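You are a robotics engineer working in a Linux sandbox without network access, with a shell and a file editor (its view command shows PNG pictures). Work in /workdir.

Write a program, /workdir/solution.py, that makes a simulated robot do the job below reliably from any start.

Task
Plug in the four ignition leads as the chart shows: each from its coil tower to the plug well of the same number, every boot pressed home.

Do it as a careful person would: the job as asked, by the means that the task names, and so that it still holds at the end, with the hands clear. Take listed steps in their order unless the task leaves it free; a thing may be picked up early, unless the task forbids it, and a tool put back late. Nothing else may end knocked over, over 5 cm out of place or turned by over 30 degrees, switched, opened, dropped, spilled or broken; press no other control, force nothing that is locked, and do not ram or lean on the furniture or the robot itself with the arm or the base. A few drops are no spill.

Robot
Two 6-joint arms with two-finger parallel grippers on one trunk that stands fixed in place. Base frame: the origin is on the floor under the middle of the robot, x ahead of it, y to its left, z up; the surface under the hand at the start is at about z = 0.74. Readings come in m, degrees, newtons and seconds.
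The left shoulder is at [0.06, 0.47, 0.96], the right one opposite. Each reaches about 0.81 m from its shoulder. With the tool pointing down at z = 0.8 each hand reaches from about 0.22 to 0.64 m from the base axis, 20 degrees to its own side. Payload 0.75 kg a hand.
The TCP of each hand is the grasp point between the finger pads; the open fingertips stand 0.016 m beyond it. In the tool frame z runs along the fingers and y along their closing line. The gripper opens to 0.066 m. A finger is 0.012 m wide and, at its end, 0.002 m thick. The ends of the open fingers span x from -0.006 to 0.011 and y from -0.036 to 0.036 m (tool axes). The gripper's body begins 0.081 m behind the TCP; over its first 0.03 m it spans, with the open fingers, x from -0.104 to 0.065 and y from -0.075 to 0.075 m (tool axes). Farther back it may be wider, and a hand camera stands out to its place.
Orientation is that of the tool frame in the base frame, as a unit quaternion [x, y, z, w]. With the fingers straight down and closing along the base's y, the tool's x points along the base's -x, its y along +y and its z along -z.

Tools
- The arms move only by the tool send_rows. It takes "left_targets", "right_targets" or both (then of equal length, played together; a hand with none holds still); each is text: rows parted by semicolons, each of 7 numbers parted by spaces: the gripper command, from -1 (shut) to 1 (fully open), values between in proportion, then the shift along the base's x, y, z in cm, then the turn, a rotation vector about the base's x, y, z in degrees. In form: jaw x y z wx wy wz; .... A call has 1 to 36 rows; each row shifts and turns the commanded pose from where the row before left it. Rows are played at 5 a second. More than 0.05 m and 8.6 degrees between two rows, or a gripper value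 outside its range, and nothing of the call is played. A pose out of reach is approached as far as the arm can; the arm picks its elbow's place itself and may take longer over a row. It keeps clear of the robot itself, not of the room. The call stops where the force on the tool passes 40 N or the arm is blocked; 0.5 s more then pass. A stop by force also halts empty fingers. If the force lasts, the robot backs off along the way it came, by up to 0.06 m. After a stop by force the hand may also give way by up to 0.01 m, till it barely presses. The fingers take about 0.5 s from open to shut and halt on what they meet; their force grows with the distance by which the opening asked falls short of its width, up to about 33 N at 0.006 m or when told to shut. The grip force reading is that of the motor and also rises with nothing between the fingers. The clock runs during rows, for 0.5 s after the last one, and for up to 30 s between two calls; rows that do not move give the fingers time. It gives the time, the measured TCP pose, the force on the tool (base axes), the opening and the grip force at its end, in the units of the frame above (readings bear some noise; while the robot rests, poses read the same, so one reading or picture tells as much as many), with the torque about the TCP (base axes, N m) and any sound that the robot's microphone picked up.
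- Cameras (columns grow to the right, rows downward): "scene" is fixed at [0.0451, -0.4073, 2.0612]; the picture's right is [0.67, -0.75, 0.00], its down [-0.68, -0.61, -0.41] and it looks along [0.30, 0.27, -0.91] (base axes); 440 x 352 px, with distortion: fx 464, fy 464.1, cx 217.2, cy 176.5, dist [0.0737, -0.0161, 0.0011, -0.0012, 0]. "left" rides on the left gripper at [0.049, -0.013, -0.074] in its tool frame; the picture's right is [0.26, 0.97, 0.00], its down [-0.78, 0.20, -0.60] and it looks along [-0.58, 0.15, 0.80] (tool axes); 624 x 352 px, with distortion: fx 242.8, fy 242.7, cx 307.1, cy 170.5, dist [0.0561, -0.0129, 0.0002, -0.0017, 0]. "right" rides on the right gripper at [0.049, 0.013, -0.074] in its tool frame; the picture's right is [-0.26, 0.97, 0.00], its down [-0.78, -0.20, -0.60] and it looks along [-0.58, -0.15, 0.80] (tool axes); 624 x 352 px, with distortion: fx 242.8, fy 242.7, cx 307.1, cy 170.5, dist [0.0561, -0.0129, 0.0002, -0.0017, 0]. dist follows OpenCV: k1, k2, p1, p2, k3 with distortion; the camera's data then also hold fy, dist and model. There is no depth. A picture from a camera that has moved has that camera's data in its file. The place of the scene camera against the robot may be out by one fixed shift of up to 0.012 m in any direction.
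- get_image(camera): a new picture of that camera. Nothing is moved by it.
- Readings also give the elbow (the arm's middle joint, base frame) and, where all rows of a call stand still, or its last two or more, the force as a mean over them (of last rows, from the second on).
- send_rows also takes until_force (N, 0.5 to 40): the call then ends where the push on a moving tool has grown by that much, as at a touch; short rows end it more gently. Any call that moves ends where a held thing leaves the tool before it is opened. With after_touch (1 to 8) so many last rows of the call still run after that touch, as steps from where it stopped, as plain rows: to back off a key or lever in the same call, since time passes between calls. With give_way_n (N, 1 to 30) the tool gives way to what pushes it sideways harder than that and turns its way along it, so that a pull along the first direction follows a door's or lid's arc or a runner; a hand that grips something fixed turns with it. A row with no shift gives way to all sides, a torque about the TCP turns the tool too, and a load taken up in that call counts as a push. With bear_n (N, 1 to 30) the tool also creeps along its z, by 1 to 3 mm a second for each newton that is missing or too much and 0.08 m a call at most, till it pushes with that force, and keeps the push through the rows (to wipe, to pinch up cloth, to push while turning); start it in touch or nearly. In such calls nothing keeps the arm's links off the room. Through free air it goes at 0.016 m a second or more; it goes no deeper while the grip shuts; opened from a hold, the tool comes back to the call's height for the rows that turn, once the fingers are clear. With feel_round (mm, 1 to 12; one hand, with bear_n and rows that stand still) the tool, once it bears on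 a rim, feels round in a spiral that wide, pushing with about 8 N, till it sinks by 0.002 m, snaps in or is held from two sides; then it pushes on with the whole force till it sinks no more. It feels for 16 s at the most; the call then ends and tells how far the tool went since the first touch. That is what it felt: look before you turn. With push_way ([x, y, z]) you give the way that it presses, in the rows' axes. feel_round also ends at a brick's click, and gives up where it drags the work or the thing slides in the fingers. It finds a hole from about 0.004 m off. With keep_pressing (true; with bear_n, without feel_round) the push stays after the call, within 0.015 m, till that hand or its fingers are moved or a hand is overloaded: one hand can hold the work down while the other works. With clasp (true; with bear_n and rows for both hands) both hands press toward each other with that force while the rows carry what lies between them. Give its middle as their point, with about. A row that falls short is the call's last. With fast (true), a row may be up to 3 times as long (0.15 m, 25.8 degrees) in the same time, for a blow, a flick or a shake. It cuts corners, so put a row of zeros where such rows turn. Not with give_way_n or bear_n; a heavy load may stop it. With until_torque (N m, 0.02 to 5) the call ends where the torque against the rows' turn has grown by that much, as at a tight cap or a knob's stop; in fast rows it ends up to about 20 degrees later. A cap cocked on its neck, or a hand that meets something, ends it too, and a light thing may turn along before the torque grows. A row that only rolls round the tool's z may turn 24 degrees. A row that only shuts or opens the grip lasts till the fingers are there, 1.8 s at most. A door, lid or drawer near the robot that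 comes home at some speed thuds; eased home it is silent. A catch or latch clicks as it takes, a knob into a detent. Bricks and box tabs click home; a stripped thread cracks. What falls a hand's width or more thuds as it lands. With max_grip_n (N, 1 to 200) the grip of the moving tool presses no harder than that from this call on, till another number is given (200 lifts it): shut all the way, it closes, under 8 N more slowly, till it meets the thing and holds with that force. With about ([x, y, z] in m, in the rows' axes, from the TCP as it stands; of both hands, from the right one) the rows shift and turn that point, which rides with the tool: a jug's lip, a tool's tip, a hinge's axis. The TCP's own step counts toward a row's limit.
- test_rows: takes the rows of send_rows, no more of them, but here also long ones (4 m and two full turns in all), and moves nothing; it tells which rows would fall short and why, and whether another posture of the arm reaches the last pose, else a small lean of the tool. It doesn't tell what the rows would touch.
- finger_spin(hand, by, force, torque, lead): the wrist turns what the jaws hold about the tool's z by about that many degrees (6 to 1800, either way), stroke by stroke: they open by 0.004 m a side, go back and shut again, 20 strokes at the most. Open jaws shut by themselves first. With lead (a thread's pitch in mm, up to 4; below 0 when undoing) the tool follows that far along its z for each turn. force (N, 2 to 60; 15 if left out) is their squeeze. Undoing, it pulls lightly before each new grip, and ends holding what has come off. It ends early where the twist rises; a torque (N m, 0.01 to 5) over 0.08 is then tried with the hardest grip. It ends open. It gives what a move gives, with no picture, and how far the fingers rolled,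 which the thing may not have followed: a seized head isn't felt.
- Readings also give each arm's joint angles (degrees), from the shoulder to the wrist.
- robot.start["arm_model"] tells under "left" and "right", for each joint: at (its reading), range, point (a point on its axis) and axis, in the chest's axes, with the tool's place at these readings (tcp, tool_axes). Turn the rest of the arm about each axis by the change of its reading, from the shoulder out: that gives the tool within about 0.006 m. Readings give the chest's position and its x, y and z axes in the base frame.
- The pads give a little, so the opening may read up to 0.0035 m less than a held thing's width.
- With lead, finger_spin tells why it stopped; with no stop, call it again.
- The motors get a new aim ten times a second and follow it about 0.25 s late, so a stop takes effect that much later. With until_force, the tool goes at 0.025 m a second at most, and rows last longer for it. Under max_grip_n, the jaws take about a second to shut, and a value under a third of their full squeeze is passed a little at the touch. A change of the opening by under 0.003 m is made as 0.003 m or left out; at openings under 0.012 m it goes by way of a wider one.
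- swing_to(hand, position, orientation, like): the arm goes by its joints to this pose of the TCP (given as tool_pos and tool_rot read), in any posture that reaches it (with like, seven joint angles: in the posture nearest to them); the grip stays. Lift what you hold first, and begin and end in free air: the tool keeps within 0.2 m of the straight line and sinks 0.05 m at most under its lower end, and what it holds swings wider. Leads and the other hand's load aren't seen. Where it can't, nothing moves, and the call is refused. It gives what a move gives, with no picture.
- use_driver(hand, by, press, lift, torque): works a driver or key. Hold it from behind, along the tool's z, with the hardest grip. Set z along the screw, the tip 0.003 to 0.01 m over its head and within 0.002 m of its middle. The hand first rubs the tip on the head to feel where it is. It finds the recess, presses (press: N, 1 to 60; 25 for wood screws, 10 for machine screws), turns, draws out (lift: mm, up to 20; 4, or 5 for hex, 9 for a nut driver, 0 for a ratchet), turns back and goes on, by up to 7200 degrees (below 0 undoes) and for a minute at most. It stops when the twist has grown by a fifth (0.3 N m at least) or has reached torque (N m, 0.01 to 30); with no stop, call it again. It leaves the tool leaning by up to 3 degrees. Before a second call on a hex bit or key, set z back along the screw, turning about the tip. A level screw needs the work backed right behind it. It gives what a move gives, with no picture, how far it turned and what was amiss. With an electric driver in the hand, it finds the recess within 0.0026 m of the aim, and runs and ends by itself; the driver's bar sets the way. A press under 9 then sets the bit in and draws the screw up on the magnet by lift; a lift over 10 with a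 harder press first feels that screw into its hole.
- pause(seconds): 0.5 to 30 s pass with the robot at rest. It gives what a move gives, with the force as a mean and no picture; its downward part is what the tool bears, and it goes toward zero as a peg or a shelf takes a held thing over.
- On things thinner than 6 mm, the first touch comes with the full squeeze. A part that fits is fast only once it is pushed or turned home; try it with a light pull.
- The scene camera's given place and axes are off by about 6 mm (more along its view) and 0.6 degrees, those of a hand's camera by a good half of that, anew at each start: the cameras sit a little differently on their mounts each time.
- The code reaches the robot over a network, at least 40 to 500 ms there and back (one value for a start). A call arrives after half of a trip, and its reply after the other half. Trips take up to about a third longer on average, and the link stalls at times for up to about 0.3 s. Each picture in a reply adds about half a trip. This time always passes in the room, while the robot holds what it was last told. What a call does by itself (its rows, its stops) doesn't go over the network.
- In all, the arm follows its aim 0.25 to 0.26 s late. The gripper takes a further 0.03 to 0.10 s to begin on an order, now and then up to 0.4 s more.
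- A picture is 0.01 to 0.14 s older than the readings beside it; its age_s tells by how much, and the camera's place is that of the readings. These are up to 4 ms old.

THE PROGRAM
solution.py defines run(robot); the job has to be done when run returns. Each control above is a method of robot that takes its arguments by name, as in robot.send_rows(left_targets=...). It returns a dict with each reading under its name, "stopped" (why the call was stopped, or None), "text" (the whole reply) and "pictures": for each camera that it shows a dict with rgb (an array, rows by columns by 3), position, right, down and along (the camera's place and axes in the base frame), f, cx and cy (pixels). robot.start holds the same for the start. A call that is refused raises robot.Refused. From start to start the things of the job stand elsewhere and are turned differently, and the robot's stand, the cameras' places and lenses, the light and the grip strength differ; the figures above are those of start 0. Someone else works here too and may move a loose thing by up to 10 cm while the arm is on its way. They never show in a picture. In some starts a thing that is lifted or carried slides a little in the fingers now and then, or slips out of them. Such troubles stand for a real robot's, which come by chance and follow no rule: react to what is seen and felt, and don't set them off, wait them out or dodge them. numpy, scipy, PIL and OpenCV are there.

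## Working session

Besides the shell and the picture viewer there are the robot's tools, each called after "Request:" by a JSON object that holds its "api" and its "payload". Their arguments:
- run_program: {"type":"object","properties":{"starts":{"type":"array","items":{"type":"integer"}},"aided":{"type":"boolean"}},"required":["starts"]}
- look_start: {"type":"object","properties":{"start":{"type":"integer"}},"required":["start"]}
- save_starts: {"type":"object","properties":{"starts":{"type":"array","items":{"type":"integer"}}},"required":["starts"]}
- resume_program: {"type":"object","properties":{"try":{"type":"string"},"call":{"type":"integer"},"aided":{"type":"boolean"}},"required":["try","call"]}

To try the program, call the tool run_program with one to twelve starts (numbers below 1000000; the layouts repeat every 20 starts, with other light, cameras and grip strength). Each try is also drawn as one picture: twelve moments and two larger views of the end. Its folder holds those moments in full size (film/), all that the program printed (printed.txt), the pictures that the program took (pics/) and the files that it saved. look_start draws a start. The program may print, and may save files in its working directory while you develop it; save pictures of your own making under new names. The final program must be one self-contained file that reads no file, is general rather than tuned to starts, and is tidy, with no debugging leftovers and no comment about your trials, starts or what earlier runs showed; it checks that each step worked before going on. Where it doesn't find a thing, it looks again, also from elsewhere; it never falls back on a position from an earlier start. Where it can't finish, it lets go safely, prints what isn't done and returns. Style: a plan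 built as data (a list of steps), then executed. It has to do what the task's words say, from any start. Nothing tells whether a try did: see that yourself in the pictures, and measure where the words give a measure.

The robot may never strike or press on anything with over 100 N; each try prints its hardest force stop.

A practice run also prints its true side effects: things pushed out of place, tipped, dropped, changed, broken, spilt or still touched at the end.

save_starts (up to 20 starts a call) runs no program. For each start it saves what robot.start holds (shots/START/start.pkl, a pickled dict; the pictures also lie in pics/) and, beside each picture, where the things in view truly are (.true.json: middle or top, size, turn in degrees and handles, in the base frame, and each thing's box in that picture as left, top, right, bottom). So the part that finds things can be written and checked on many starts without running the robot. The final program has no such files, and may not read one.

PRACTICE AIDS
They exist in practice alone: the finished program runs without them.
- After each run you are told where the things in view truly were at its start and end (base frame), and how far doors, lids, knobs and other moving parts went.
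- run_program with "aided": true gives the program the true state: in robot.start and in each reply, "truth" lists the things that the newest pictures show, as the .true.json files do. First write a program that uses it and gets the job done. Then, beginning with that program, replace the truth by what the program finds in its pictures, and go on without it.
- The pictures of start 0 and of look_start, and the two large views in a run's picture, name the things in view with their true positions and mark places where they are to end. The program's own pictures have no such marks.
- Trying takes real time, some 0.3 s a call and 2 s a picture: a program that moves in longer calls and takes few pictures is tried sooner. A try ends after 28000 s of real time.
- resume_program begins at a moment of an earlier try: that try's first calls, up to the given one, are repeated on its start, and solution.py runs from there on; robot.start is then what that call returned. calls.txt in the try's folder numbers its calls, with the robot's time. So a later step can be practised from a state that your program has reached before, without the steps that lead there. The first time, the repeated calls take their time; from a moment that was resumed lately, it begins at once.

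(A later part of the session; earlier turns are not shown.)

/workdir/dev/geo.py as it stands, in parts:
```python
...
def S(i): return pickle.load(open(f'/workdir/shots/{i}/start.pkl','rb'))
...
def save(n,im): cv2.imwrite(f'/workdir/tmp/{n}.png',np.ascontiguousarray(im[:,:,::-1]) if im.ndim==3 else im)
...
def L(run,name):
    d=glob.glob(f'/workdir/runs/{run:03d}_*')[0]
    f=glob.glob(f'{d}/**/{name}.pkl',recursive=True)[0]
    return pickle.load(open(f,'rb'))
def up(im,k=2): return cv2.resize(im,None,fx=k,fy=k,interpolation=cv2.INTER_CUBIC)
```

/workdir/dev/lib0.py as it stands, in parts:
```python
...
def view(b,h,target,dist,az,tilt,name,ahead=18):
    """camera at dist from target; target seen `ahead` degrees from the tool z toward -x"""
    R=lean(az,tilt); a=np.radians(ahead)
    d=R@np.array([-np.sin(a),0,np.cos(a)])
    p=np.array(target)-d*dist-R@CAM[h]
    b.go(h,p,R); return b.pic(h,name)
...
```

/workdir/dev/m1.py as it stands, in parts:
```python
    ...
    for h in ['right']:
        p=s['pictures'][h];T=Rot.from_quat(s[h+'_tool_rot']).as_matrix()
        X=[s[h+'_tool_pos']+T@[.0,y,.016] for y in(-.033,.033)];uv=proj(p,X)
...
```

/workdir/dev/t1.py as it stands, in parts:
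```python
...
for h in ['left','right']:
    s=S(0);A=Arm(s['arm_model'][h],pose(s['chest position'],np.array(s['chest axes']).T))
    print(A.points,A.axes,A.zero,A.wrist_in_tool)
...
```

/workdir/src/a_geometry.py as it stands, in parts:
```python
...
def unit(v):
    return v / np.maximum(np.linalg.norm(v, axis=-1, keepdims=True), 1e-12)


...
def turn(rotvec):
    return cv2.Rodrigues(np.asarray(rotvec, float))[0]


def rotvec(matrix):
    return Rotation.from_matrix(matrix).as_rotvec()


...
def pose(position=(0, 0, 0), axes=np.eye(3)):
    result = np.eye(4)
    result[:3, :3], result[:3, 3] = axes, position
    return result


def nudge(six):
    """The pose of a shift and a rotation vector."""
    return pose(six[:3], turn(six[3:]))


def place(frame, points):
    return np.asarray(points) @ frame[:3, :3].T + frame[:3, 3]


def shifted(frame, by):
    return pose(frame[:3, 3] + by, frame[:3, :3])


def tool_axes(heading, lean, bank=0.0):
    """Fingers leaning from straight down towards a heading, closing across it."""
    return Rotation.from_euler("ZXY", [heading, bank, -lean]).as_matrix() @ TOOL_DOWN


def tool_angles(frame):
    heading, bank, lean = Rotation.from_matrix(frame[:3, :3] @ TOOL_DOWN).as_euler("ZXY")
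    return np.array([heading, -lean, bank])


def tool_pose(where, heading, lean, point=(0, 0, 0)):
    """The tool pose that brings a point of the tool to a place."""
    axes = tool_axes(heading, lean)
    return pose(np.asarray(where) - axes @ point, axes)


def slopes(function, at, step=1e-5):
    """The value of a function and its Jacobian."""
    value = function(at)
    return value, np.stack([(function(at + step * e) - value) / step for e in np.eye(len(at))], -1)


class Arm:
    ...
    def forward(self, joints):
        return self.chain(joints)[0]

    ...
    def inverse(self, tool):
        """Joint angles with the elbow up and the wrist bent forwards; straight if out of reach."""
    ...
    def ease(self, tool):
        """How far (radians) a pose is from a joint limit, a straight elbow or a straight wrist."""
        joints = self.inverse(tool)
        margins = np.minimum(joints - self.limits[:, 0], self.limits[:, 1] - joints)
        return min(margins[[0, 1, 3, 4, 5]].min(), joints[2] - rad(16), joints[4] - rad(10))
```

```bash
cd /workdir; cat > src/b_pictures.py <<'E'
# ---------------------------------------------------------------- pictures

# Convex parts of a shut finger, in the tool frame.
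FINGER_PARTS = [
    np.array([[8, 0, 18], [-7, 0, 18], [8, 3, 18], [21, 16, -35], [21, 0, -35], [-12, 0, -40]]) / 1000,
    np.array([[8, 3, 18], [23, 14, -35], [25, 30, -42], [23, 34, -62], [15, 0, -62]]) / 1000,
]
STEP = np.array([-1, -1, -1, 0, 1, 1, 1]) / 3
RIDGE = np.array([-1, -0.5, 0, 1, 1, 1, 0, -0.5, -1]) / 3


class View:
    """A picture of a hand's camera; `camera` is the best guess of where it was taken from."""

    def __init__(self, picture, opening):
        self.rgb = picture["rgb"].astype(np.float32)
        self.grey = np.log(self.rgb.mean(2) + 12)
        self.focal = np.array([picture["f"], picture.get("fy", picture["f"])])
        self.centre = np.array([picture["cx"], picture["cy"]])
        self.distortion = np.array(picture.get("dist", np.zeros(5)), float)
        self.read = pose(picture["position"], np.column_stack([picture[k] for k in ("right", "down", "along")]))
        self.camera, self.opening = self.read, opening
        self.free = np.ones(self.grey.shape, np.float32)

    def hide_fingers(self, tool):
        for side in (1, -1):
            for part in FINGER_PARTS:
                corners = self.project(place(tool, (part + [0, self.opening / 2, 0]) * [1, side, 1]))
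                cv2.fillConvexPoly(self.free, cv2.convexHull(corners.astype(np.int32)), 0)

    def project(self, points, camera=None):
        local = place(inv(self.camera if camera is None else camera), points)
        flat = local[..., :2] / np.maximum(local[..., 2:], 1e-3)
        k1, k2, p1, p2, k3 = self.distortion
        x, y = np.moveaxis(np.clip(flat, -20, 20), -1, 0)
        r2 = np.minimum(x * x + y * y, 3)
        gain = 1 + r2 * (k1 + r2 * (k2 + r2 * k3) + 0) + 2 * (p1 * y + p2 * x)
        return np.stack([x * gain + p2 * r2, y * gain + p1 * r2], -1) * self.focal + self.centre

    def rays(self, pixels):
        flat = (np.reshape(pixels, (-1, 1, 2)) - self.centre) / self.focal
        flat = cv2.undistortPoints(flat, np.eye(3), self.distortion)[:, 0]
        return unit(np.column_stack([flat, np.ones(len(flat))])) @ self.camera[:3, :3].T

    def on_level(self, rays, height):
        origin = self.camera[:3, 3]
        return origin + rays * ((height - origin[2]) / np.minimum(rays[:, 2], -0.05))[:, None]

    @staticmethod
    def sample(image, pixels, border=cv2.BORDER_REPLICATE):
        grid = np.reshape(pixels, (-1, pixels.shape[-2], 2)).astype(np.float32)
        values = cv2.remap(image, grid, None, cv2.INTER_LINEAR, borderMode=border)
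        return values.reshape(pixels.shape[:-1] + image.shape[2:])

    def shows(self, pixels):
        return self.sample(self.free, pixels, cv2.BORDER_CONSTANT) > 0.99

    def profiles(self, image, pixels, normals, reach):
        """The image along each normal, in steps of half a pixel."""
        steps = np.arange(-2 * reach, 2 * reach + 1) / 2
        return self.sample(image, pixels[:, None] + steps[:, None] * normals[:, None])


def best_match(profiles, kernel):
    """Where (pixels from the middle) and how strongly each profile matches a kernel."""
    response = np.lib.stride_tricks.sliding_window_view(profiles, len(kernel), 1) @ kernel
    offsets = (np.arange(response.shape[1]) - response.shape[1] // 2) / 2
    inner = response[:, 1:-1]
    peaks = (inner >= response[:, :-2]) & (inner >= response[:, 2:])
    nearness = 1 - 0.5 * (offsets[1:-1] / offsets[-1]) ** 2
    best, rows = (inner * peaks * nearness).argmax(1), np.arange(len(inner))
    before, top, after = (response[rows, best + k] for k in range(3))
    between = np.clip((before - after) / np.minimum(before - 2 * top + after, -1e-9) / 4, -0.25, 0.25)
    return offsets[best + 1] + between, top * peaks[rows, best]


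def adjust(misses, guess, prior, information, rounds=3):
    """Robust least squares of misses (in standard deviations) under a Gaussian prior."""
    for _ in range(rounds):
        miss, jacobian = slopes(misses, guess)
        weighted = jacobian.T / (1 + (miss / 2) ** 2)
        total = information + weighted @ jacobian
        guess = guess - np.linalg.solve(total, weighted @ miss + information @ (guess - prior))
    return guess, inv(total)


def circle(count):
    angles = np.arange(count) * 2 * np.pi / count
    return np.column_stack([np.cos(angles), np.sin(angles), np.zeros(count)])

E
cat > src/c_survey.py <<'E'
# ---------------------------------------------------------------- sockets and calibration


@dataclass(eq=False)
class Fixture:
    """A block with four numbered sockets, each of which shows as a ring on its top."""

    name: str
    sockets: dict  # number: place on the top
    shades: list  # (radius, brightness up to that radius) of a socket from above
    edges: list  # (radius, kernel of the brightness outwards)
    half_size: tuple


COVER = Fixture("cover", {n: (0, (2.5 - n) * 0.088, 0) for n in (1, 2, 3, 4)},
                [(0.0083, 0), (0.0114, 1), (0.0158, 0), (0.021, 1)],
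                [(0.0114, -STEP), (0.0158, STEP)], (0.062, 0.195))
COIL = Fixture("coil", {1: (0.024, 0.029, 0), 2: (-0.024, -0.029, 0), 3: (-0.024, 0.029, 0), 4: (0.024, -0.029, 0)},
               [(0.0041, 0), (0.0055, 1), (0.008, 0.1)], [(0.0048, RIDGE)], (0.058, 0.05))
COVER_HEIGHT = 0.06


class Survey:
    """A Kalman filter over the arms' errors, the cameras' mounts and the places of the fixtures.

    For each hand it holds six lasting joint errors, six that change as the arm moves, and the
    error of the camera's mount; for each fixture its place and its turn about the vertical.
    """

    HANDS = {"left": 0, "right": 18}
    FIXTURES = {COVER: 36, COIL: 42}
    PLAY = rad([0.12, 0.12, 0.15, 0.4, 0.4, 0.4])

    def __init__(self, start):
        chest = pose(start["chest position"], np.transpose(start["chest axes"]))
        self.arms = {name: Arm(start["arm_model"][name], chest) for name in self.HANDS}
        self.mounts = {name: inv(arm.first_pose) @ View(start["pictures"][name], 0).read
                       for name, arm in self.arms.items()}
        hand = np.r_[rad([1, 1, 1.5, 3, 3, 3]), self.PLAY, [0.003] * 3, rad([0.4] * 3)]
        cover, coil = [0.05, 0.12, 0.004, 0.03, .03, .03], [0.02, 0.02, 0.002, 0.03, .03, .03]
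        spread = np.diag(np.r_[hand, hand, cover, coil])
        spread[42:45, 36:39] = spread[36:39, 36:39]
        self.covariance = spread @ spread.T
        self.state = np.r_[np.zeros(36), 0.55, 0.08, 0.8, 0, 0, 0, 0.55, -0.225, 0.805, 0, 0, 0]
        self.last_joints = {name: np.zeros(6) for name in self.HANDS}
        self.filled = set()

    def joint_errors(self, hand, state=None):
        return (self.state if state is None else state)[self.HANDS[hand]:][:12].reshape(2, 6).sum(0)

    def tool(self, hand, joints, state=None):
        return self.arms[hand].forward(joints + self.joint_errors(hand, state))

    def mount(self, hand, state=None):
        return self.mounts[hand] @ nudge((self.state if state is None else state)[self.HANDS[hand] + 12:][:6])

    def frame(self, fixture, state=None):
        x, y, z, yaw, sx, sy = (self.state if state is None else state)[self.FIXTURES[fixture]:][:6]
        return pose([x, y, z], turn(UP * yaw) @ np.diag([1 + sx, 1 + sy, 1]))

    def socket(self, fixture, number, state=None):
        return place(self.frame(fixture, state), fixture.sockets[number])

    def doubt(self, fixture):
        """The standard deviation of a fixture's place on the table."""
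        return np.sqrt(np.diag(self.covariance)[self.FIXTURES[fixture]:][:2].sum())

    @property
    def table(self):
        return self.frame(COVER)[2, 3] - COVER_HEIGHT

    def register(self, hand, view):
        """Learn from the empty sockets in a picture and set its camera. Gives the sockets seen."""
        joints = self.arms[hand].inverse(view.read @ inv(self.mounts[hand]))
        self.forget_play(hand, joints)

        def camera(state):
            return self.tool(hand, joints, state) @ self.mount(hand, state)

        view.camera = camera(self.state)
        view.hide_fingers(self.tool(hand, joints))
        rings = self.match_rings(view, camera)
        if rings:
            self.fit_rings(view, camera, rings)
        view.camera = camera(self.state)
        return list(rings)

    def forget_play(self, hand, joints):
        keep, at = np.ones(len(self.state)), self.HANDS[hand] + 6 + np.arange(6)
        keep[at] = 0.95 * np.exp(-norm(joints - self.last_joints[hand]) / rad(25))
        self.state = self.state * keep
        self.covariance = self.covariance * np.outer(keep, keep)
        self.covariance[at, at] += self.PLAY**2 * (1 - keep[at] ** 2)
        self.last_joints[hand] = joints

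    def match_rings(self, view, camera):
        """The pixels of the rings that best fit the pattern of the sockets, if only one set does."""
        keys = [(f, n) for f in self.FIXTURES for n in f.sockets
                if (f, n) not in self.filled and norm(self.socket(f, n) - view.camera[:3, 3]) < 90 * f.edges[-1][0]]
        if not keys:
            return {}
        heights = np.array([self.socket(*key)[2] for key in keys])

        def seeming_places(state):
            points = place(view.camera @ inv(camera(state)), [self.socket(*key, state) for key in keys])
            return view.on_level(unit(points - view.camera[:3, 3]), heights)[:, :2].ravel()

        expected, jacobian = slopes(seeming_places, self.state)
        spread = jacobian @ self.covariance @ jacobian.T + 0.002**2 * np.eye(len(expected))
        reaches = np.minimum(3.5 * np.sqrt(np.diag(spread)), 0.3).reshape(-1, 2)
        candidates = [ring_candidates(view, key[0], self.socket(*key), reach) for key, reach in zip(keys, reaches)]
        sets = [grow_set((k, c), candidates, expected, spread) for k in range(len(keys)) for c in range(len(candidates[k]))]
        if not sets:
            return {}
        score, chosen = max(sets, key=lambda item: item[0])
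        rival = max([s for s, other in sets if not set(other) & set(chosen)], default=0)
        if score < rival + 0.45 or (len(chosen) < 3 and reaches[chosen[0][0]].max() > 0.045):
            return {}
        return {keys[k]: view.project(np.r_[candidates[k][c][:2], heights[k]]) for k, c in chosen}

    def fit_rings(self, view, camera, rings):
        information = inv(self.covariance)

        def project(state, offsets):
            points = np.array([self.socket(*key, state) for key in rings])
            return view.project(points[offsets[0]] + offsets[1], camera(state))

        centres = np.arange(len(rings)), 0
        seen = np.array(list(rings.values()))
        guess = self.state
        for noise in (30, 5, 1):
            guess, _ = adjust(lambda s: (project(s, centres) - seen).ravel() / noise, guess, self.state, information, 2)
        spokes = circle(24)
        edges = [(k, radius, kernel) for k, (fixture, _) in enumerate(rings) for radius, kernel in fixture.edges]
        rims = np.repeat([k for k, _, _ in edges], len(spokes)), np.vstack([spokes * radius for _, radius, _ in edges])
        for _ in range(2):
            pixels = project(guess, rims)
            loops = pixels.reshape(len(edges), -1, 2)
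            normals = unit(np.roll(loops, -1, 1) - np.roll(loops, 1, 1))[..., ::-1] * [-1, 1]
            found = [best_match(view.profiles(view.grey, loop, normal, 4), kernel)
                     for loop, normal, (_, _, kernel) in zip(loops, normals, edges)]
            offsets, strengths = np.hstack(found)
            normals, weights = normals.reshape(-1, 2), (strengths > 0.04) * view.shows(pixels) / 0.6

            def misses(state):
                return (((project(state, rims) - pixels) * normals).sum(1) - offsets) * weights

            guess, covariance = adjust(misses, guess, self.state, information, 2)
        self.state, self.covariance = guess, covariance


def ring_candidates(view, fixture, centre, reach):
    """(x, y, likeness) of the places near `centre` that look like one of the fixture's sockets."""
    size = fixture.shades[-1][0]
    pitch, half = size / 16, 16
    radii = np.hypot(*np.mgrid[-half:half + 1, -half:half + 1]) * pitch
    template = np.select([radii < radius for radius, _ in fixture.shades], [s for _, s in fixture.shades], fixture.shades[-1][1])
    template = cv2.GaussianBlur(template.astype(np.float32), None, 1.0)
    nx, ny = (np.minimum(reach / pitch, 250) + half + 2).astype(int)
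    grid = centre + np.moveaxis(np.mgrid[-nx:nx + 1, -ny:ny + 1, 0:1], 0, -1)[:, :, 0] * pitch
    pixels = view.project(grid)
    shown = view.shows(pixels)
    likeness = cv2.matchTemplate(view.sample(view.grey, pixels), template, cv2.TM_CCOEFF_NORMED)
    likeness[cv2.blur(shown.astype(np.float32), (2 * half, 2 * half))[half:-half, half:-half] < 0.8] = 0
    peaks = np.argwhere((likeness > 0.3) & (likeness == cv2.dilate(likeness, np.ones((half, half), np.uint8))))
    found = [(*grid[i + half, j + half, :2], likeness[i, j]) for i, j in peaks]
    return sorted(found, key=lambda item: -item[2])[:6]


def grow_set(seed, candidates, expected, spread):
    """Add to one (socket, candidate) pair the best pairs that agree with it. Gives (score, pairs)."""
    chosen, score, options = [], 0.0, [seed]
    while True:
        agreeing = []
        for k, c in options:
            at = slice(2 * k, 2 * k + 2)
            miss = candidates[k][c][:2] - expected[at]
            distance = miss @ np.linalg.solve(spread[at, at], miss)
            if distance < 14:
                agreeing.append((candidates[k][c][2] - 0.015 * distance, k, c, at, miss))
        if not agreeing:
            return score, chosen
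        gain, k, c, at, miss = max(agreeing, key=lambda item: item[0])
        pull = spread[:, at] @ inv(spread[at, at])
        expected, spread = expected + pull @ miss, spread - pull @ spread[at]
        chosen, score = chosen + [(k, c)], score + gain
        options = [(k, c) for k in range(len(candidates)) if k not in dict(chosen) for c in range(len(candidates[k]))]

E
cat > src/head.py <<'E'
"""Plug four ignition leads into their coil towers and plug wells."""
from dataclasses import dataclass

import cv2
import numpy as np
from numpy import radians as rad
from numpy.linalg import inv, norm
from scipy.spatial.transform import Rotation

E
cat > dev/core.py <<'E'
from geo import *
import time
for f in ['head.py']+sorted(x for x in os.listdir('/workdir/src') if x[1]=='_' and x.endswith('.py')):
    exec(compile(open('/workdir/src/'+f).read(),f,'exec'))
def draw_rings(sv,v,seen=(),k=1):
    im=np.clip(v.rgb*np.where(v.free>0,1,.6)[...,None]+np.where(v.free>0,0,1)[...,None]*[40,0,0],0,255).astype(np.uint8)
    if k>1: im=up(im,k)
    for f in (COVER,COIL):
        for n in f.sockets:
            for u in v.project(sv.socket(f,n)+circle(12)*f.edges[-1][0]):
                if abs(u).max()<2000: cv2.circle(im,tuple(np.round(((u+.5)*k-.5)*16).astype(int).tolist()),12,(0,255,0) if (f,n) in seen else (255,0,255),-1,cv2.LINE_AA,4)
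    return im
E
cat > dev/t2.py <<'E'
from core import *
sv=Survey(S(0));ims=[]
seq=[(4,f'l{i}_left') for i in range(5)]+[(4,f'r{i}_right') for i in range(8)]+[(6,f'p{i}_right') for i in (5,6,7)]+[(7,'b_right')]
for r,n in seq:
    h=n.split('_')[1];p=L(r,n);v=View(p,p['state'][h+'_gripper_width']);t=time.time()
    seen=sv.register(h,v);o=sv.HANDS[h]
    print(n,[f.name[2]+str(k) for f,k in seen],round(time.time()-t,2),np.degrees(sv.state[o:o+12]).round(1),(sv.state[o+12:o+15]*1000).round(1),sv.state[36:].round(3))
    ims.append(draw_rings(sv,v,seen))
save('a',grid([ims[i] for i in (0,3,5,8,14,16)],2))
E
cd dev; python t2.py
```

```text
l0_left [] 0.12 [0. 0. 0. 0. 0. 0. 0. 0. 0. 0. 0. 0.] [0. 0. 0.] [ 0.55   0.08   0.8    0.     0.     0.     0.55  -0.225  0.805  0.     0.     0.   ]
l1_left [] 0.08 [0. 0. 0. 0. 0. 0. 0. 0. 0. 0. 0. 0.] [0. 0. 0.] [ 0.55   0.08   0.8    0.     0.     0.     0.55  -0.225  0.805  0.     0.     0.   ]
l2_left [] 0.19 [0. 0. 0. 0. 0. 0. 0. 0. 0. 0. 0. 0.] [0. 0. 0.] [ 0.55   0.08   0.8    0.     0.     0.     0.55  -0.225  0.805  0.     0.     0.   ]
l3_left ['v1', 'v2', 'v3', 'v4'] 0.17 [ 0.  -0.1 -0.2 -0.6 -1.2 -1.1  0.  -0.  -0.  -0.  -0.  -0. ] [-0.  -0.1 -0. ] [ 0.572  0.006  0.8    0.     0.    -0.005  0.572 -0.299  0.805  0.     0.     0.   ]
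l4_left ['v1'] 0.09 [ 0.1 -0.5  0.5 -0.8 -2.  -0.7 -0.  -0.  -0.  -0.  -0.2  0. ] [-2.6  0.3 -0.6] [ 0.569  0.006  0.8    0.007  0.    -0.005  0.569 -0.299  0.805  0.     0.     0.   ]
r0_right ['i1', 'i3', 'i2', 'v3', 'i4'] 0.24 [-0.5  0.  -0.1  3.3 -3.4  1.6 -0.   0.  -0.   0.1 -0.1  0. ] [-0.3 -0.2  0.5] [ 0.571  0.009  0.801  0.01   0.    -0.006  0.574 -0.297  0.806  0.008 -0.003 -0.   ]
r1_right ['i1', 'v4', 'i2', 'i3', 'i4'] 0.13 [-0.5  0.1 -0.1  3.4 -3.5  1.7 -0.  -0.  -0.   0.1 -0.1  0. ] [-0.4 -0.1  0.6] [ 0.571  0.009  0.801  0.01   0.    -0.005  0.574 -0.297  0.806  0.006 -0.005  0.001]
r2_right ['i2', 'i1', 'i4'] 0.11 [ 0.9 -0.2  0.3  3.7 -4.   3.6  0.2  0.1  0.   0.5 -0.3 -0.6] [-2.3 -0.9  0.1] [ 0.571  0.013  0.801 -0.001  0.    -0.007  0.568 -0.293  0.807 -0.013 -0.001  0.002]
r3_right ['i2', 'i4', 'i1'] 0.11 [ 0.3 -0.2  1.1  4.1 -4.7  2.7 -0.2 -0.   0.  -0.6  0.2  0.2] [-1.2  1.3  0.5] [ 0.572  0.013  0.8    0.003  0.    -0.006  0.572 -0.293  0.804 -0.006 -0.002  0.002]
r4_right ['i2', 'i4', 'i1'] 0.11 [ 0.2 -0.4  1.1  4.  -4.4  2.6 -0.1  0.   0.  -0.2  0.   0.2] [0.5 1.2 1.3] [ 0.572  0.014  0.8    0.004  0.    -0.007  0.572 -0.292  0.804 -0.005 -0.001  0.002]
r5_right ['i3', 'i4', 'i1'] 0.12 [-0.  -0.3  1.1  3.9 -4.8  2.2 -0.1  0.1  0.  -0.4 -0.1 -0.2] [ 0.8  0.5 -0.2] [ 0.572  0.013  0.801  0.006  0.    -0.007  0.573 -0.293  0.805 -0.002 -0.001  0.002]
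r6_right ['i4', 'v3', 'i1', 'v4', 'i3', 'i2'] 0.14 [-0.1 -0.3  1.1  3.9 -4.7  2.  -0.1 -0.  -0.  -0.3  0.   0.1] [ 0.4  0.5 -0. ] [ 0.571  0.012  0.801  0.004  0.    -0.006  0.573 -0.294  0.805  0.002 -0.     0.001]
r7_right ['v4'] 0.1 [-0.  -0.4  1.2  3.9 -4.8  2.1  0.1 -0.  -0.1  0.4 -0.2  0. ] [0.7 0.8 0.2] [ 0.571  0.013  0.801  0.003  0.    -0.006  0.572 -0.293  0.805  0.001 -0.001  0.001]
p5_right ['v2', 'i2', 'i3', 'v4', 'v3', 'i4', 'i1'] 0.15 [-0.2 -0.3  0.6  3.9 -4.2  1.7  0.1 -0.  -0.1 -0.2  0.  -0.3] [-0.1 -0.3  0.9] [ 0.571  0.011  0.802  0.006  0.    -0.006  0.573 -0.295  0.806  0.004  0.     0.003]
p6_right ['v4', 'i3', 'i2', 'v3', 'v2', 'v1', 'i4', 'i1'] 0.17 [-0.2 -0.3  0.6  3.8 -4.2  1.7  0.   0.  -0.1 -0.1  0.  -0.2] [-0.  -0.4  1. ] [ 0.571  0.011  0.802  0.007  0.    -0.006  0.574 -0.295  0.806  0.005  0.     0.003]
p7_right ['v1', 'v4', 'i2', 'v3', 'v2', 'i3', 'i4'] 0.15 [-0.2 -0.4  0.5  3.8 -4.1  1.7  0.   0.1 -0.1 -0.2 -0.  -0.2] [-0.1 -0.6  1.1] [ 0.571  0.011  0.802  0.007  0.    -0.005  0.574 -0.295  0.806  0.005 -0.     0.002]
b_right ['v1', 'v4', 'v3', 'v2', 'i2', 'i4'] 0.15 [-0.3 -0.3  0.4  3.8 -4.1  1.6  0.1  0.1 -0.1 -0.1  0.1 -0.2] [-0.2 -0.9  1.2] [ 0.571  0.01   0.802  0.008  0.    -0.006  0.574 -0.296  0.806  0.006 -0.001  0.001]
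```

View /workdir/tmp/a.png

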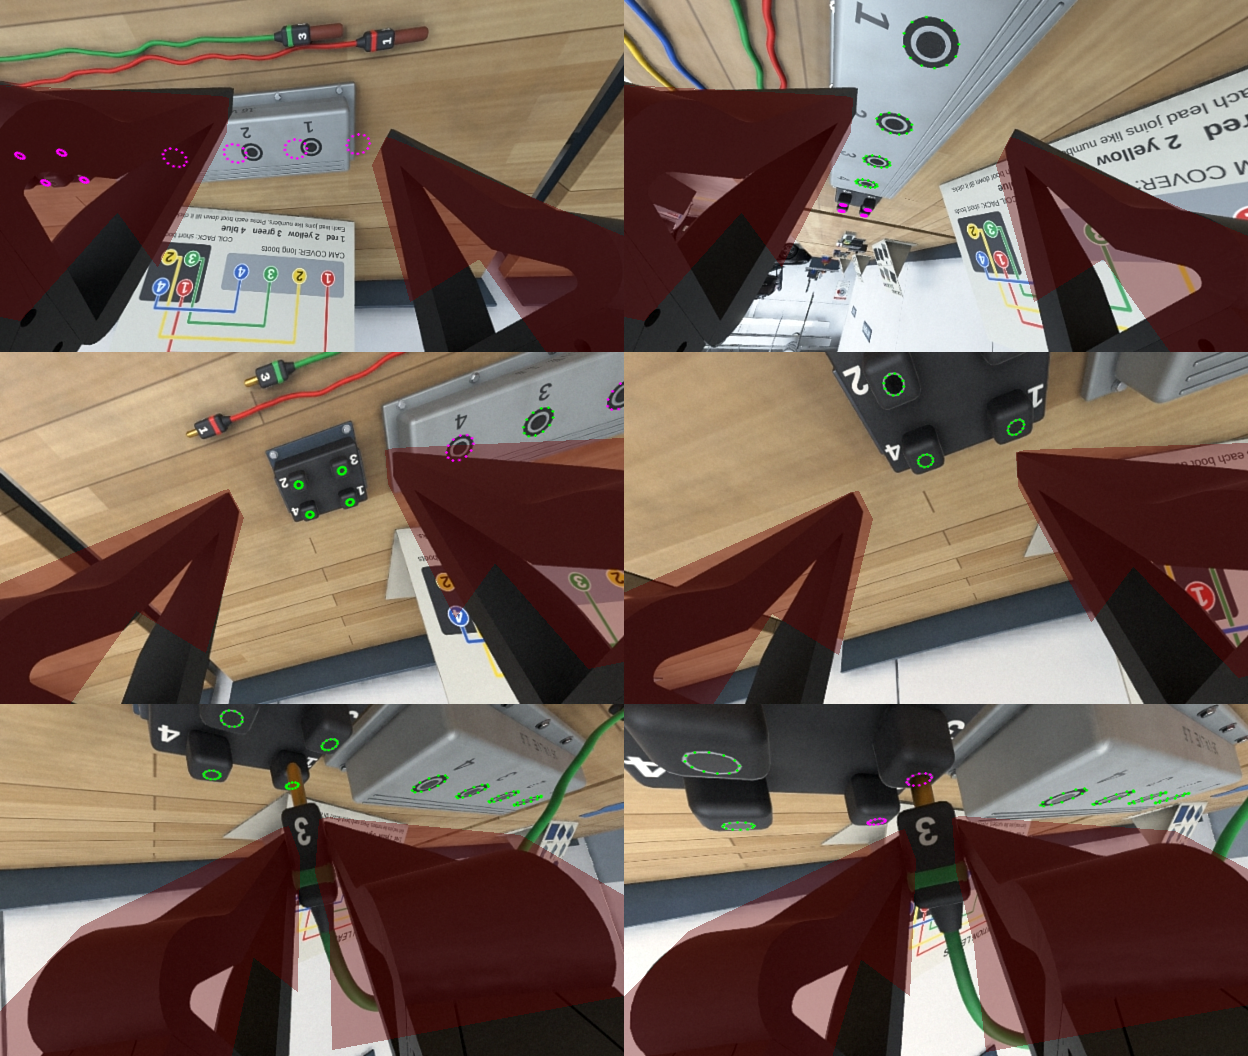

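```bash
cd /workdir; cat > src/e_motion.py <<'E'
# ---------------------------------------------------------------- motion


class Trouble(Exception):
    """A step did not work."""


def opening_command(width):
    return float(np.clip(width / 0.033 - 1, -1, 1))


class Hand:
    """One arm with its gripper and camera. The poses it takes and gives are true ones."""

    def __init__(self, robot, name, survey):
        self.robot, self.name, self.survey, self.arm = robot, name, survey, survey.arms[name]
        self.reply, self.jaw = robot.start, 1.0
        self.aim = self.arm.inverse(self.arm.first_pose)

    def reading(self, what):
        return np.array(self.reply[f"{self.name}_{what}"])

    @property
    def joints(self):
        return self.arm.inverse(pose(self.reading("tool_pos"), Rotation.from_quat(self.reading("tool_rot")).as_matrix()))

    @property
    def pose(self):
        return self.survey.tool(self.name, self.joints)

    def joints_for(self, tool):
        return self.arm.inverse(tool) - self.survey.joint_errors(self.name)

    def play(self, aims, rest=0):
        """Send the joints through these aims, one a row, and rest for some rows."""
        aims = list(aims)
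        aims += [aims[-1] if aims else self.aim] * rest
        for first in range(0, len(aims), 36):
            poses = [self.arm.forward(aim) for aim in [self.aim] + aims[first:first + 36]]
            rows = [np.r_[self.jaw, 100 * (b - a)[:3, 3], np.degrees(rotvec(b[:3, :3] @ a[:3, :3].T))]
                    for a, b in zip(poses, poses[1:])]
            text = ";".join(" ".join(f"{value:.4f}" for value in row) for row in rows)
            self.reply = self.robot.send_rows(**{f"{self.name}_targets": text})
            self.aim = aims[first + len(rows) - 1]
            if self.reply["stopped"]:
                self.aim = self.joints
                raise Trouble(f"the {self.name} arm was stopped: {self.reply['stopped']}")

    def line(self, start, end, stride=0.03):
        """Aims from one to another along which place, heading and lean change evenly."""
        a, b = self.arm.forward(start), self.arm.forward(end)
        angles, swing = tool_angles(a), tool_angles(b) - tool_angles(a)
        count = int(max(norm((b - a)[:3, 3]) / stride, norm(swing) / rad(7))) + 1
        return [self.arm.inverse(pose((a + (b - a) * part)[:3, 3], tool_axes(*(angles + swing * part))))
                for part in np.linspace(0, 1, count + 1)[1:]]

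    def move(self, *tools, stride=0.03, rest=1):
        aims = [self.aim]
        for tool in tools:
            aims += self.line(aims[-1], self.joints_for(tool), stride)
        self.play(aims[1:], rest)

    def look(self):
        view = View(self.robot.get_image(camera=self.name)["pictures"][self.name], self.reading("gripper_width"))
        view.rings = self.survey.register(self.name, view)
        return view

    def viewpoint(self, target, distance, heading, lean):
        """A pose in reach, near the one asked, whose camera sees the target clear of the fingers."""
        sight = self.survey.mount(self.name)[:3, 3] + distance * np.array([-np.sin(rad(13)), 0, np.cos(rad(13))])
        changes = sorted(((h, l) for h in range(-60, 61, 10) for l in range(-30, 41, 10)), key=norm)
        tools = (tool_pose(target, heading + rad(h), lean + rad(l), sight) for h, l in changes)
        return next((tool for tool in tools if self.arm.ease(tool) > rad(8)), None)

E
cat > dev/rec.py <<'E'

# ---- dev recorder
import pickle, traceback, time
np.set_printoptions(precision=4, suppress=True, linewidth=220)
class Rec:
    def __init__(s, robot):
        s.r, s.start, s.Refused, s.n = robot, robot.start, robot.Refused, 0
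        s.log = [('start', {}, s.slim(robot.start))]; s.truth = robot.start.get('truth')
    def slim(s, r):
        d = dict(r); d['pictures'] = {c: {k: v for k, v in p.items() if k != 'rgb'} for c, p in (r.get('pictures') or {}).items()}
        return d
    def note(s, kind, **k): s.log.append((kind, k, None))
    def __getattr__(s, name):
        def f(**k):
            r = getattr(s.r, name)(**k); s.n += 1; d = s.slim(r); d['n'] = s.n; s.log.append((name, k, d))
            if r.get('truth'): s.truth = r['truth']
            return r
        return f
_play = Hand.play
def play(self, aims, *a, **k):
    try: return _play(self, aims, *a, **k)
    finally: self.robot.note('aim', hand=self.name, aim=self.aim.copy(), joints=self.joints, wrench=np.r_[self.reading('contact_force'), self.reading('ft_torque')])
Hand.play = play
_run = run
def run(robot):
    global REC
    REC = Rec(robot)
    try: _run(REC)
    except Exception: traceback.print_exc(); print(traceback.format_exc())
    finally: pickle.dump(REC.log, open('log.pkl', 'wb'))
E
cat > build.sh <<'E'
#!/bin/bash
# build.sh [extra files...]  -> solution.py
cd /workdir
cat src/head.py src/[a-z]_*.py "$@" > solution.py
python -c "import ast;ast.parse(open('solution.py').read())" && wc -l solution.py
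E
chmod +x build.sh
cat > dev/x1.py <<'E'
PARK={'left':tool_pose([.33,.44,1.02],0,0),'right':tool_pose([.33,-.47,1.02],0,0)}
def see(h,target,d,hd,ln,tag=''):
    t=h.viewpoint(target,d,rad(hd),rad(ln))
    if t is None: print('no viewpoint',target,d,hd,ln); return
    h.move(t); v=h.look(); sv=h.survey; o=sv.HANDS[h.name]; h.robot.note('tag',tag=tag)
    print(h.name,tag,np.degrees(tool_angles(t)).round(),[f.name[2]+str(k) for f,k in v.rings],np.degrees(sv.state[o:o+6]).round(1),(sv.state[o+12:o+15]*1000).round(1),sv.state[36:].round(4))
    return v
def run(robot):
    sv=Survey(robot.start); L,R=[Hand(robot,n,sv) for n in('left','right')]
    T={t['name']:t for t in robot.start['truth']}
    L.jaw=R.jaw=0.
    R.move(PARK['right'])
    for y in (.08,0,.16):
        see(L,[.55,y,.8],.34,-10,20,'first')
        if sv.doubt(COVER)<.03: break
    else: return
    W=lambda n:sv.socket(COVER,n)
    see(L,(W(1)+W(2))/2,.2,-70,25,'s')
    see(L,(W(1)+W(2))/2,.17,25,10,'s')
    see(L,W(2),.15,0,45,'s')
    see(L,(W(2)+W(3))/2,.22,-30,0,'s')
    see(L,[.39,W(1)[1]+.04,.75],.3,-90,-25,'over')
    see(L,[.39,W(1)[1]-.08,.75],.3,-90,-25,'over')
    see(L,[.37,W(2)[1]-.06,.75],.33,-10,0,'over')
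    def boots(h,kind,hd):
        for c in ['red','green','blue','yellow']:
            p=np.array(T[f'{c} {kind} boot']['centre'])
            for z in (.09,.03):
                t=tool_pose(p+[0,0,z],rad(hd),rad(-38),[.0025,0,.007])
                if h.arm.ease(t)<0: print('unreachable',c,kind); continue
                if z==.09: h.move(shifted(h.pose,[0,0,.06]),t)
                else: h.move(t)
                h.look(); robot.note('tag',tag=f'{c} {kind} {z}')
    boots(L,'long',-90)
    L.move(shifted(L.pose,[0,0,.15]),PARK['left'])
    C=lambda:sv.frame(COIL)[:3,3]
    see(R,C()+[0,.04,0],.25,15,15,'first')
    see(R,C(),.16,-40,10,'s')
    see(R,C(),.16,70,30,'s')
    see(R,W(4),.16,0,35,'s')
    see(R,[.39,C()[1]+.03,.75],.3,90,-25,'over')
    see(R,[.39,C()[1]-.09,.75],.3,90,-25,'over')
    see(R,[.37,C()[1]+.1,.75],.33,10,0,'over')
    boots(R,'short',90)
    R.move(shifted(R.pose,[0,0,.15]))
    if FRICTION:
        R.move(tool_pose(C()+[0,0,.1],rad(45),rad(10)),tool_pose(C()+[0,0,.08],rad(45),rad(52)))
        robot.note('tag',tag='friction'); a=R.aim.copy()
        for k in list(range(1,7))+list(range(5,-7,-1))+list(range(-5,7))+[6,6,3,0,-3,0,3]:
            R.play([a+k*rad([.15,.15,.15,.4,.4,.4])],1); print(k,np.degrees(R.aim-a).round(2),np.degrees(R.joints-a).round(2),np.degrees(R.aim-R.joints).round(2),(R.arm.jacobian(R.joints).T@np.r_[R.reading('contact_force'),R.reading('ft_torque')]).round(2))
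FRICTION=True
E
./build.sh dev/x1.py dev/rec.py
```

```text
573 solution.py
```

Request:
{"api": "run_program", "payload": {"starts": [0,1], "aided": true}}

```text
start 0: the program ran to its end; ended at 136 s after 103 calls; force stops 0; side effects: none; picture: runs/010_start0/film.png
truly, at the start (base frame, m): red ignition lead middle [0.449, -0.093, 0.744]; red long boot middle [0.447, 0.248, 0.75], turned -91.0 degrees; red short boot middle [0.45, -0.422, 0.75], turned 91.0 degrees; yellow ignition lead middle [0.317, -0.123, 0.744]; yellow long boot middle [0.304, 0.197, 0.75], turned -84.0 degrees; yellow short boot middle [0.33, -0.432, 0.75], turned -134.0 degrees; green ignition lead middle [0.425, -0.096, 0.745]; green long boot middle [0.43, 0.145, 0.75], turned -92.0 degrees; green short boot middle [0.42, -0.325, 0.75], turned -101.0 degrees; blue ignition lead middle [0.349, -0.139, 0.745]; blue long boot middle [0.35, 0.087, 0.75], turned -93.0 degrees; blue short boot middle [0.347, -0.353, 0.75], turned 83.0 degrees
truly, at the end (base frame, m): red ignition lead middle [0.449, -0.093, 0.744]; red long boot middle [0.447, 0.248, 0.75], turned -91.0 degrees; yellow ignition lead middle [0.317, -0.123, 0.744]; yellow long boot middle [0.304, 0.197, 0.75], turned -84.0 degrees; green ignition lead middle [0.425, -0.096, 0.745]; green long boot middle [0.43, 0.145, 0.75], turned -92.0 degrees; green short boot middle [0.42, -0.325, 0.75], turned -101.0 degrees; blue ignition lead middle [0.349, -0.139, 0.745]; blue long boot middle [0.35, 0.087, 0.75], turned -93.0 degrees; blue short boot middle [0.347, -0.353, 0.75], turned 83.0 degrees; lead chart middle [0.853, -0.021, 0.873], turned -104.0 degrees
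  0.19  0.52 -0.83 -0.6 ] [-0.56  0.85 -0.8   0.05 -0.72 -0.08]
-3 [-0.45 -0.45 -0.45 -1.2  -1.2  -1.2 ] [-0.94  0.43 -0.95 -2.96  0.05  0.5 ] [ 0.49 -0.88  0.5   1.76 -1.25 -1.7 ] [-0.06  0.39 -0.   -0.06 -0.2  -0.05]
-2 [-0.3 -0.3 -0.3 -0.8 -0.8 -0.8] [-0.69  0.44 -0.8  -1.97  0.06  0.57] [ 0.39 -0.74  0.5   1.17 -0.86 -1.37] [-0.48  0.42 -1.08  0.29 -0.58  0.06]
-1 [-0.15 -0.15 -0.15 -0.4  -0.4  -0.4 ] [-0.58  0.36 -0.65 -1.79  0.5   1.33] [ 0.43 -0.51  0.5   1.39 -0.9  -1.73] [-0.38  0.15 -1.17  0.18 -0.57 -0.04]
0 [0. 0. 0. 0. 0. 0.] [-0.53  0.42 -0.61 -1.79  0.98  1.85] [ 0.53 -0.42  0.61  1.79 -0.98 -1.85] [-0.5  -0.06 -1.13  0.24 -0.58  0.01]
1 [0.15 0.15 0.15 0.4  0.4  0.4 ] [-0.21  0.39 -0.12 -0.93  1.05  1.75] [ 0.36 -0.24  0.27  1.33 -0.65 -1.35] [-0.48 -0.06 -1.03  0.13 -0.56 -0.07]
2 [0.3 0.3 0.3 0.8 0.8 0.8] [-0.08  0.36 -0.03 -0.48  1.49  2.45] [ 0.38 -0.06  0.33  1.28 -0.69 -1.65] [-0.22 -0.45 -1.07  0.14 -0.4  -0.07]
3 [0.45 0.45 0.45 1.2  1.2  1.2 ] [ 0.04  0.37 -0.07 -0.02  2.05  2.69] [ 0.41  0.08  0.52  1.22 -0.85 -1.49] [-0.4  -0.48 -0.57  0.19 -0.29  0.05]
4 [0.6 0.6 0.6 1.6 1.6 1.6] [0.28 0.43 0.17 0.96 2.46 2.44] [ 0.32  0.17  0.43  0.64 -0.86 -0.84] [-0.32 -1.45 -1.14  0.16 -0.07 -0.09]
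5 [0.75 0.75 0.75 2.   2.   2.  ] [0.34 0.49 0.46 1.52 2.77 2.68] [ 0.41  0.26  0.29  0.48 -0.77 -0.68] [ 0.04 -1.3  -1.18  0.18 -0.12 -0.07]
6 [0.9 0.9 0.9 2.4 2.4 2.4] [0.52 0.55 0.68 1.69 3.3  2.8 ] [ 0.38  0.35  0.22  0.71 -0.9  -0.4 ] [ 0.   -1.26 -1.18  0.18 -0.1  -0.08]
6 [0.9 0.9 0.9 2.4 2.4 2.4] [0.52 0.55 0.68 1.69 3.3  2.8 ] [ 0.38  0.35  0.22  0.71 -0.9  -0.4 ] [ 0.36 -0.8  -0.57  0.04  0.02 -0.08]
6 [0.9 0.9 0.9 2.4 2.4 2.4] [0.52 0.55 0.68 1.69 3.3  2.8 ] [ 0.38  0.35  0.22  0.71 -0.9  -0.4 ] [-0.04 -0.9  -0.97  0.13 -0.18 -0.07]
3 [0.45 0.45 0.45 1.2  1.2  1.2 ] [0.42 0.54 0.84 1.13 2.23 1.65] [ 0.03 -0.09 -0.39  0.07 -1.03 -0.45] [-0.01  0.5   0.64 -0.08  0.2   0.06]
0 [0. 0. 0. 0. 0. 0.] [-0.21  0.58  0.5  -1.01  1.11  0.92] [ 0.21 -0.58 -0.5   1.01 -1.11 -0.92] [-0.2   1.16  0.8  -0.2  -0.16 -0.02]
-3 [-0.45 -0.45 -0.45 -1.2  -1.2  -1.2 ] [-0.85  0.61 -0.07 -1.76  0.53 -0.47] [ 0.4  -1.06 -0.38  0.56 -1.73 -0.73] [ 0.24  1.44  0.98 -0.17  0.14  0.02]
0 [0. 0. 0. 0. 0. 0.] [-0.57  0.61 -0.05 -1.47  0.96  1.2 ] [ 0.57 -0.61  0.05  1.47 -0.96 -1.2 ] [-0.18  0.65  0.17 -0.13 -0.37 -0.07]
3 [0.45 0.45 0.45 1.2  1.2  1.2 ] [ 0.02  0.54 -0.04 -0.04  2.23  2.47] [ 0.43 -0.09  0.49  1.24 -1.03 -1.27] [-0.08 -1.   -0.87  0.07 -0.16 -0.11]

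start 1: the program ran to its end; ended at 126 s after 103 calls; force stops 0; side effects: none; picture: runs/010_start1/film.png
truly, at the start (base frame, m): red ignition lead middle [0.406, 0.016, 0.744]; red long boot middle [0.413, 0.357, 0.75], turned -93.0 degrees; red short boot middle [0.398, -0.313, 0.75], turned 94.0 degrees; yellow ignition lead middle [0.341, -0.159, 0.744]; yellow long boot middle [0.303, 0.159, 0.75], turned -81.0 degrees; yellow short boot middle [0.383, -0.465, 0.75], turned -94.0 degrees; green ignition lead middle [0.45, -0.108, 0.745]; green long boot middle [0.431, 0.132, 0.75], turned -86.0 degrees; green short boot middle [0.468, -0.337, 0.75], turned -95.0 degrees; blue ignition lead middle [0.34, -0.102, 0.747]; blue long boot middle [0.349, 0.123, 0.75], turned -82.0 degrees; blue short boot middle [0.336, -0.317, 0.75], turned -88.0 degrees
truly, at the end (base frame, m): red ignition lead middle [0.406, 0.016, 0.744]; red long boot middle [0.413, 0.357, 0.75], turned -93.0 degrees; red short boot middle [0.398, -0.313, 0.75], turned 94.0 degrees; yellow ignition lead middle [0.341, -0.159, 0.744]; yellow long boot middle [0.303, 0.159, 0.75], turned -81.0 degrees; yellow short boot middle [0.383, -0.465, 0.75], turned -94.0 degrees; green ignition lead middle [0.45, -0.108, 0.745]; green long boot middle [0.431, 0.132, 0.75], turned -86.0 degrees; green short boot middle [0.468, -0.337, 0.75], turned -95.0 degrees; blue ignition lead middle [0.34, -0.102, 0.747]; blue long boot middle [0.349, 0.123, 0.75], turned -82.0 degrees; blue short boot middle [0.336, -0.317, 0.75], turned -88.0 degrees; lead chart middle [0.836, -0.126, 0.873], turned -87.0 degrees
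69  0.86 -0.17 -0.55  0.04]
-3 [-0.45 -0.45 -0.45 -1.2  -1.2  -1.2 ] [-4.02  1.38 -2.62 -8.08  4.65 -0.78] [ 3.57 -1.83  2.17  6.88 -5.85 -0.42] [-0.75  0.84 -0.97  0.13 -0.73 -0.05]
-2 [-0.3 -0.3 -0.3 -0.8 -0.8 -0.8] [-3.84  1.39 -2.65 -8.08  5.06 -0.17] [ 3.54 -1.69  2.35  7.28 -5.86 -0.63] [-1.3   0.25 -1.6   0.24 -1.04 -0.07]
-1 [-0.15 -0.15 -0.15 -0.4  -0.4  -0.4 ] [-3.81  1.34 -2.54 -7.94  5.29  0.51] [ 3.66 -1.49  2.39  7.54 -5.69 -0.91] [-0.17  0.59 -0.91  0.21 -0.6  -0.  ]
0 [0. 0. 0. 0. 0. 0.] [-3.79  1.4  -2.03 -6.36  5.86 -0.3 ] [ 3.79 -1.4   2.03  6.36 -5.86  0.3 ] [-0.54  0.33 -1.19  0.2  -0.72 -0.05]
1 [0.15 0.15 0.15 0.4  0.4  0.4 ] [-3.68  1.41 -2.04 -6.42  6.53  0.12] [ 3.83 -1.26  2.19  6.82 -6.13  0.28] [ 0.08 -0.48 -0.83  0.19 -0.2  -0.02]
2 [0.3 0.3 0.3 0.8 0.8 0.8] [-3.38  1.38 -1.91 -5.92  6.52  1.01] [ 3.68 -1.08  2.21  6.72 -5.72 -0.21] [-0.58 -0.87 -1.25  0.35 -0.38  0.05]
3 [0.45 0.45 0.45 1.2  1.2  1.2 ] [-3.1   1.41 -1.54 -4.91  6.65  0.73] [ 3.55 -0.96  1.99  6.11 -5.45  0.47] [-0.21 -1.05 -1.4   0.24 -0.28 -0.07]
4 [0.6 0.6 0.6 1.6 1.6 1.6] [-3.01  1.38 -1.53 -4.91  6.95  1.36] [ 3.61 -0.78  2.13  6.51 -5.35  0.24] [ 0.   -1.63 -1.24  0.2   0.01 -0.1 ]
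5 [0.75 0.75 0.75 2.   2.   2.  ] [-2.93  1.53 -1.26 -4.34  7.65  1.55] [ 3.68 -0.78  2.01  6.34 -5.65  0.45] [-0.47 -1.03 -1.18  0.19 -0.09 -0.09]
6 [0.9 0.9 0.9 2.4 2.4 2.4] [-2.85  1.7  -1.18 -3.95  7.94  1.71] [ 3.75 -0.8   2.08  6.35 -5.54  0.69] [ 0.14 -1.43 -1.44  0.25 -0.03 -0.1 ]
6 [0.9 0.9 0.9 2.4 2.4 2.4] [-2.85  1.7  -1.18 -3.95  7.94  1.71] [ 3.75 -0.8   2.08  6.35 -5.54  0.69] [ 0.15 -1.38 -1.16  0.2   0.01 -0.08]
6 [0.9 0.9 0.9 2.4 2.4 2.4] [-2.85  1.7  -1.18 -3.95  7.94  1.71] [ 3.75 -0.8   2.08  6.35 -5.54  0.69] [-0.29 -1.2  -1.02  0.13 -0.15 -0.1 ]
3 [0.45 0.45 0.45 1.2  1.2  1.2 ] [-3.03  1.77 -1.16 -4.6   7.57  0.37] [ 3.48 -1.32  1.61  5.8  -6.37  0.83] [ 0.42  0.06  0.93 -0.15  0.5   0.06]
0 [0. 0. 0. 0. 0. 0.] [-3.41  1.77 -1.8  -7.25  6.33  0.52] [ 3.41 -1.77  1.8   7.25 -6.33 -0.52] [ 0.65  1.16  1.85 -0.37  0.49  0.05]
-3 [-0.45 -0.45 -0.45 -1.2  -1.2  -1.2 ] [-4.09  1.75 -2.47 -8.84  5.31 -0.  ] [ 3.64 -2.2   2.02  7.64 -6.51 -1.2 ] [ 0.08  1.42  1.61 -0.29  0.13  0.06]
0 [0. 0. 0. 0. 0. 0.] [-3.87  1.74 -2.23 -6.69  5.76 -0.4 ] [ 3.87 -1.74  2.23  6.69 -5.76  0.4 ] [-0.6   0.56 -1.27  0.19 -0.79 -0.08]
3 [0.45 0.45 0.45 1.2  1.2  1.2 ] [-3.47  1.73 -1.68 -5.46  6.97  1.02] [ 3.92 -1.28  2.13  6.66 -5.77  0.18] [-0.28 -0.25 -1.26  0.22 -0.48 -0.08]
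```

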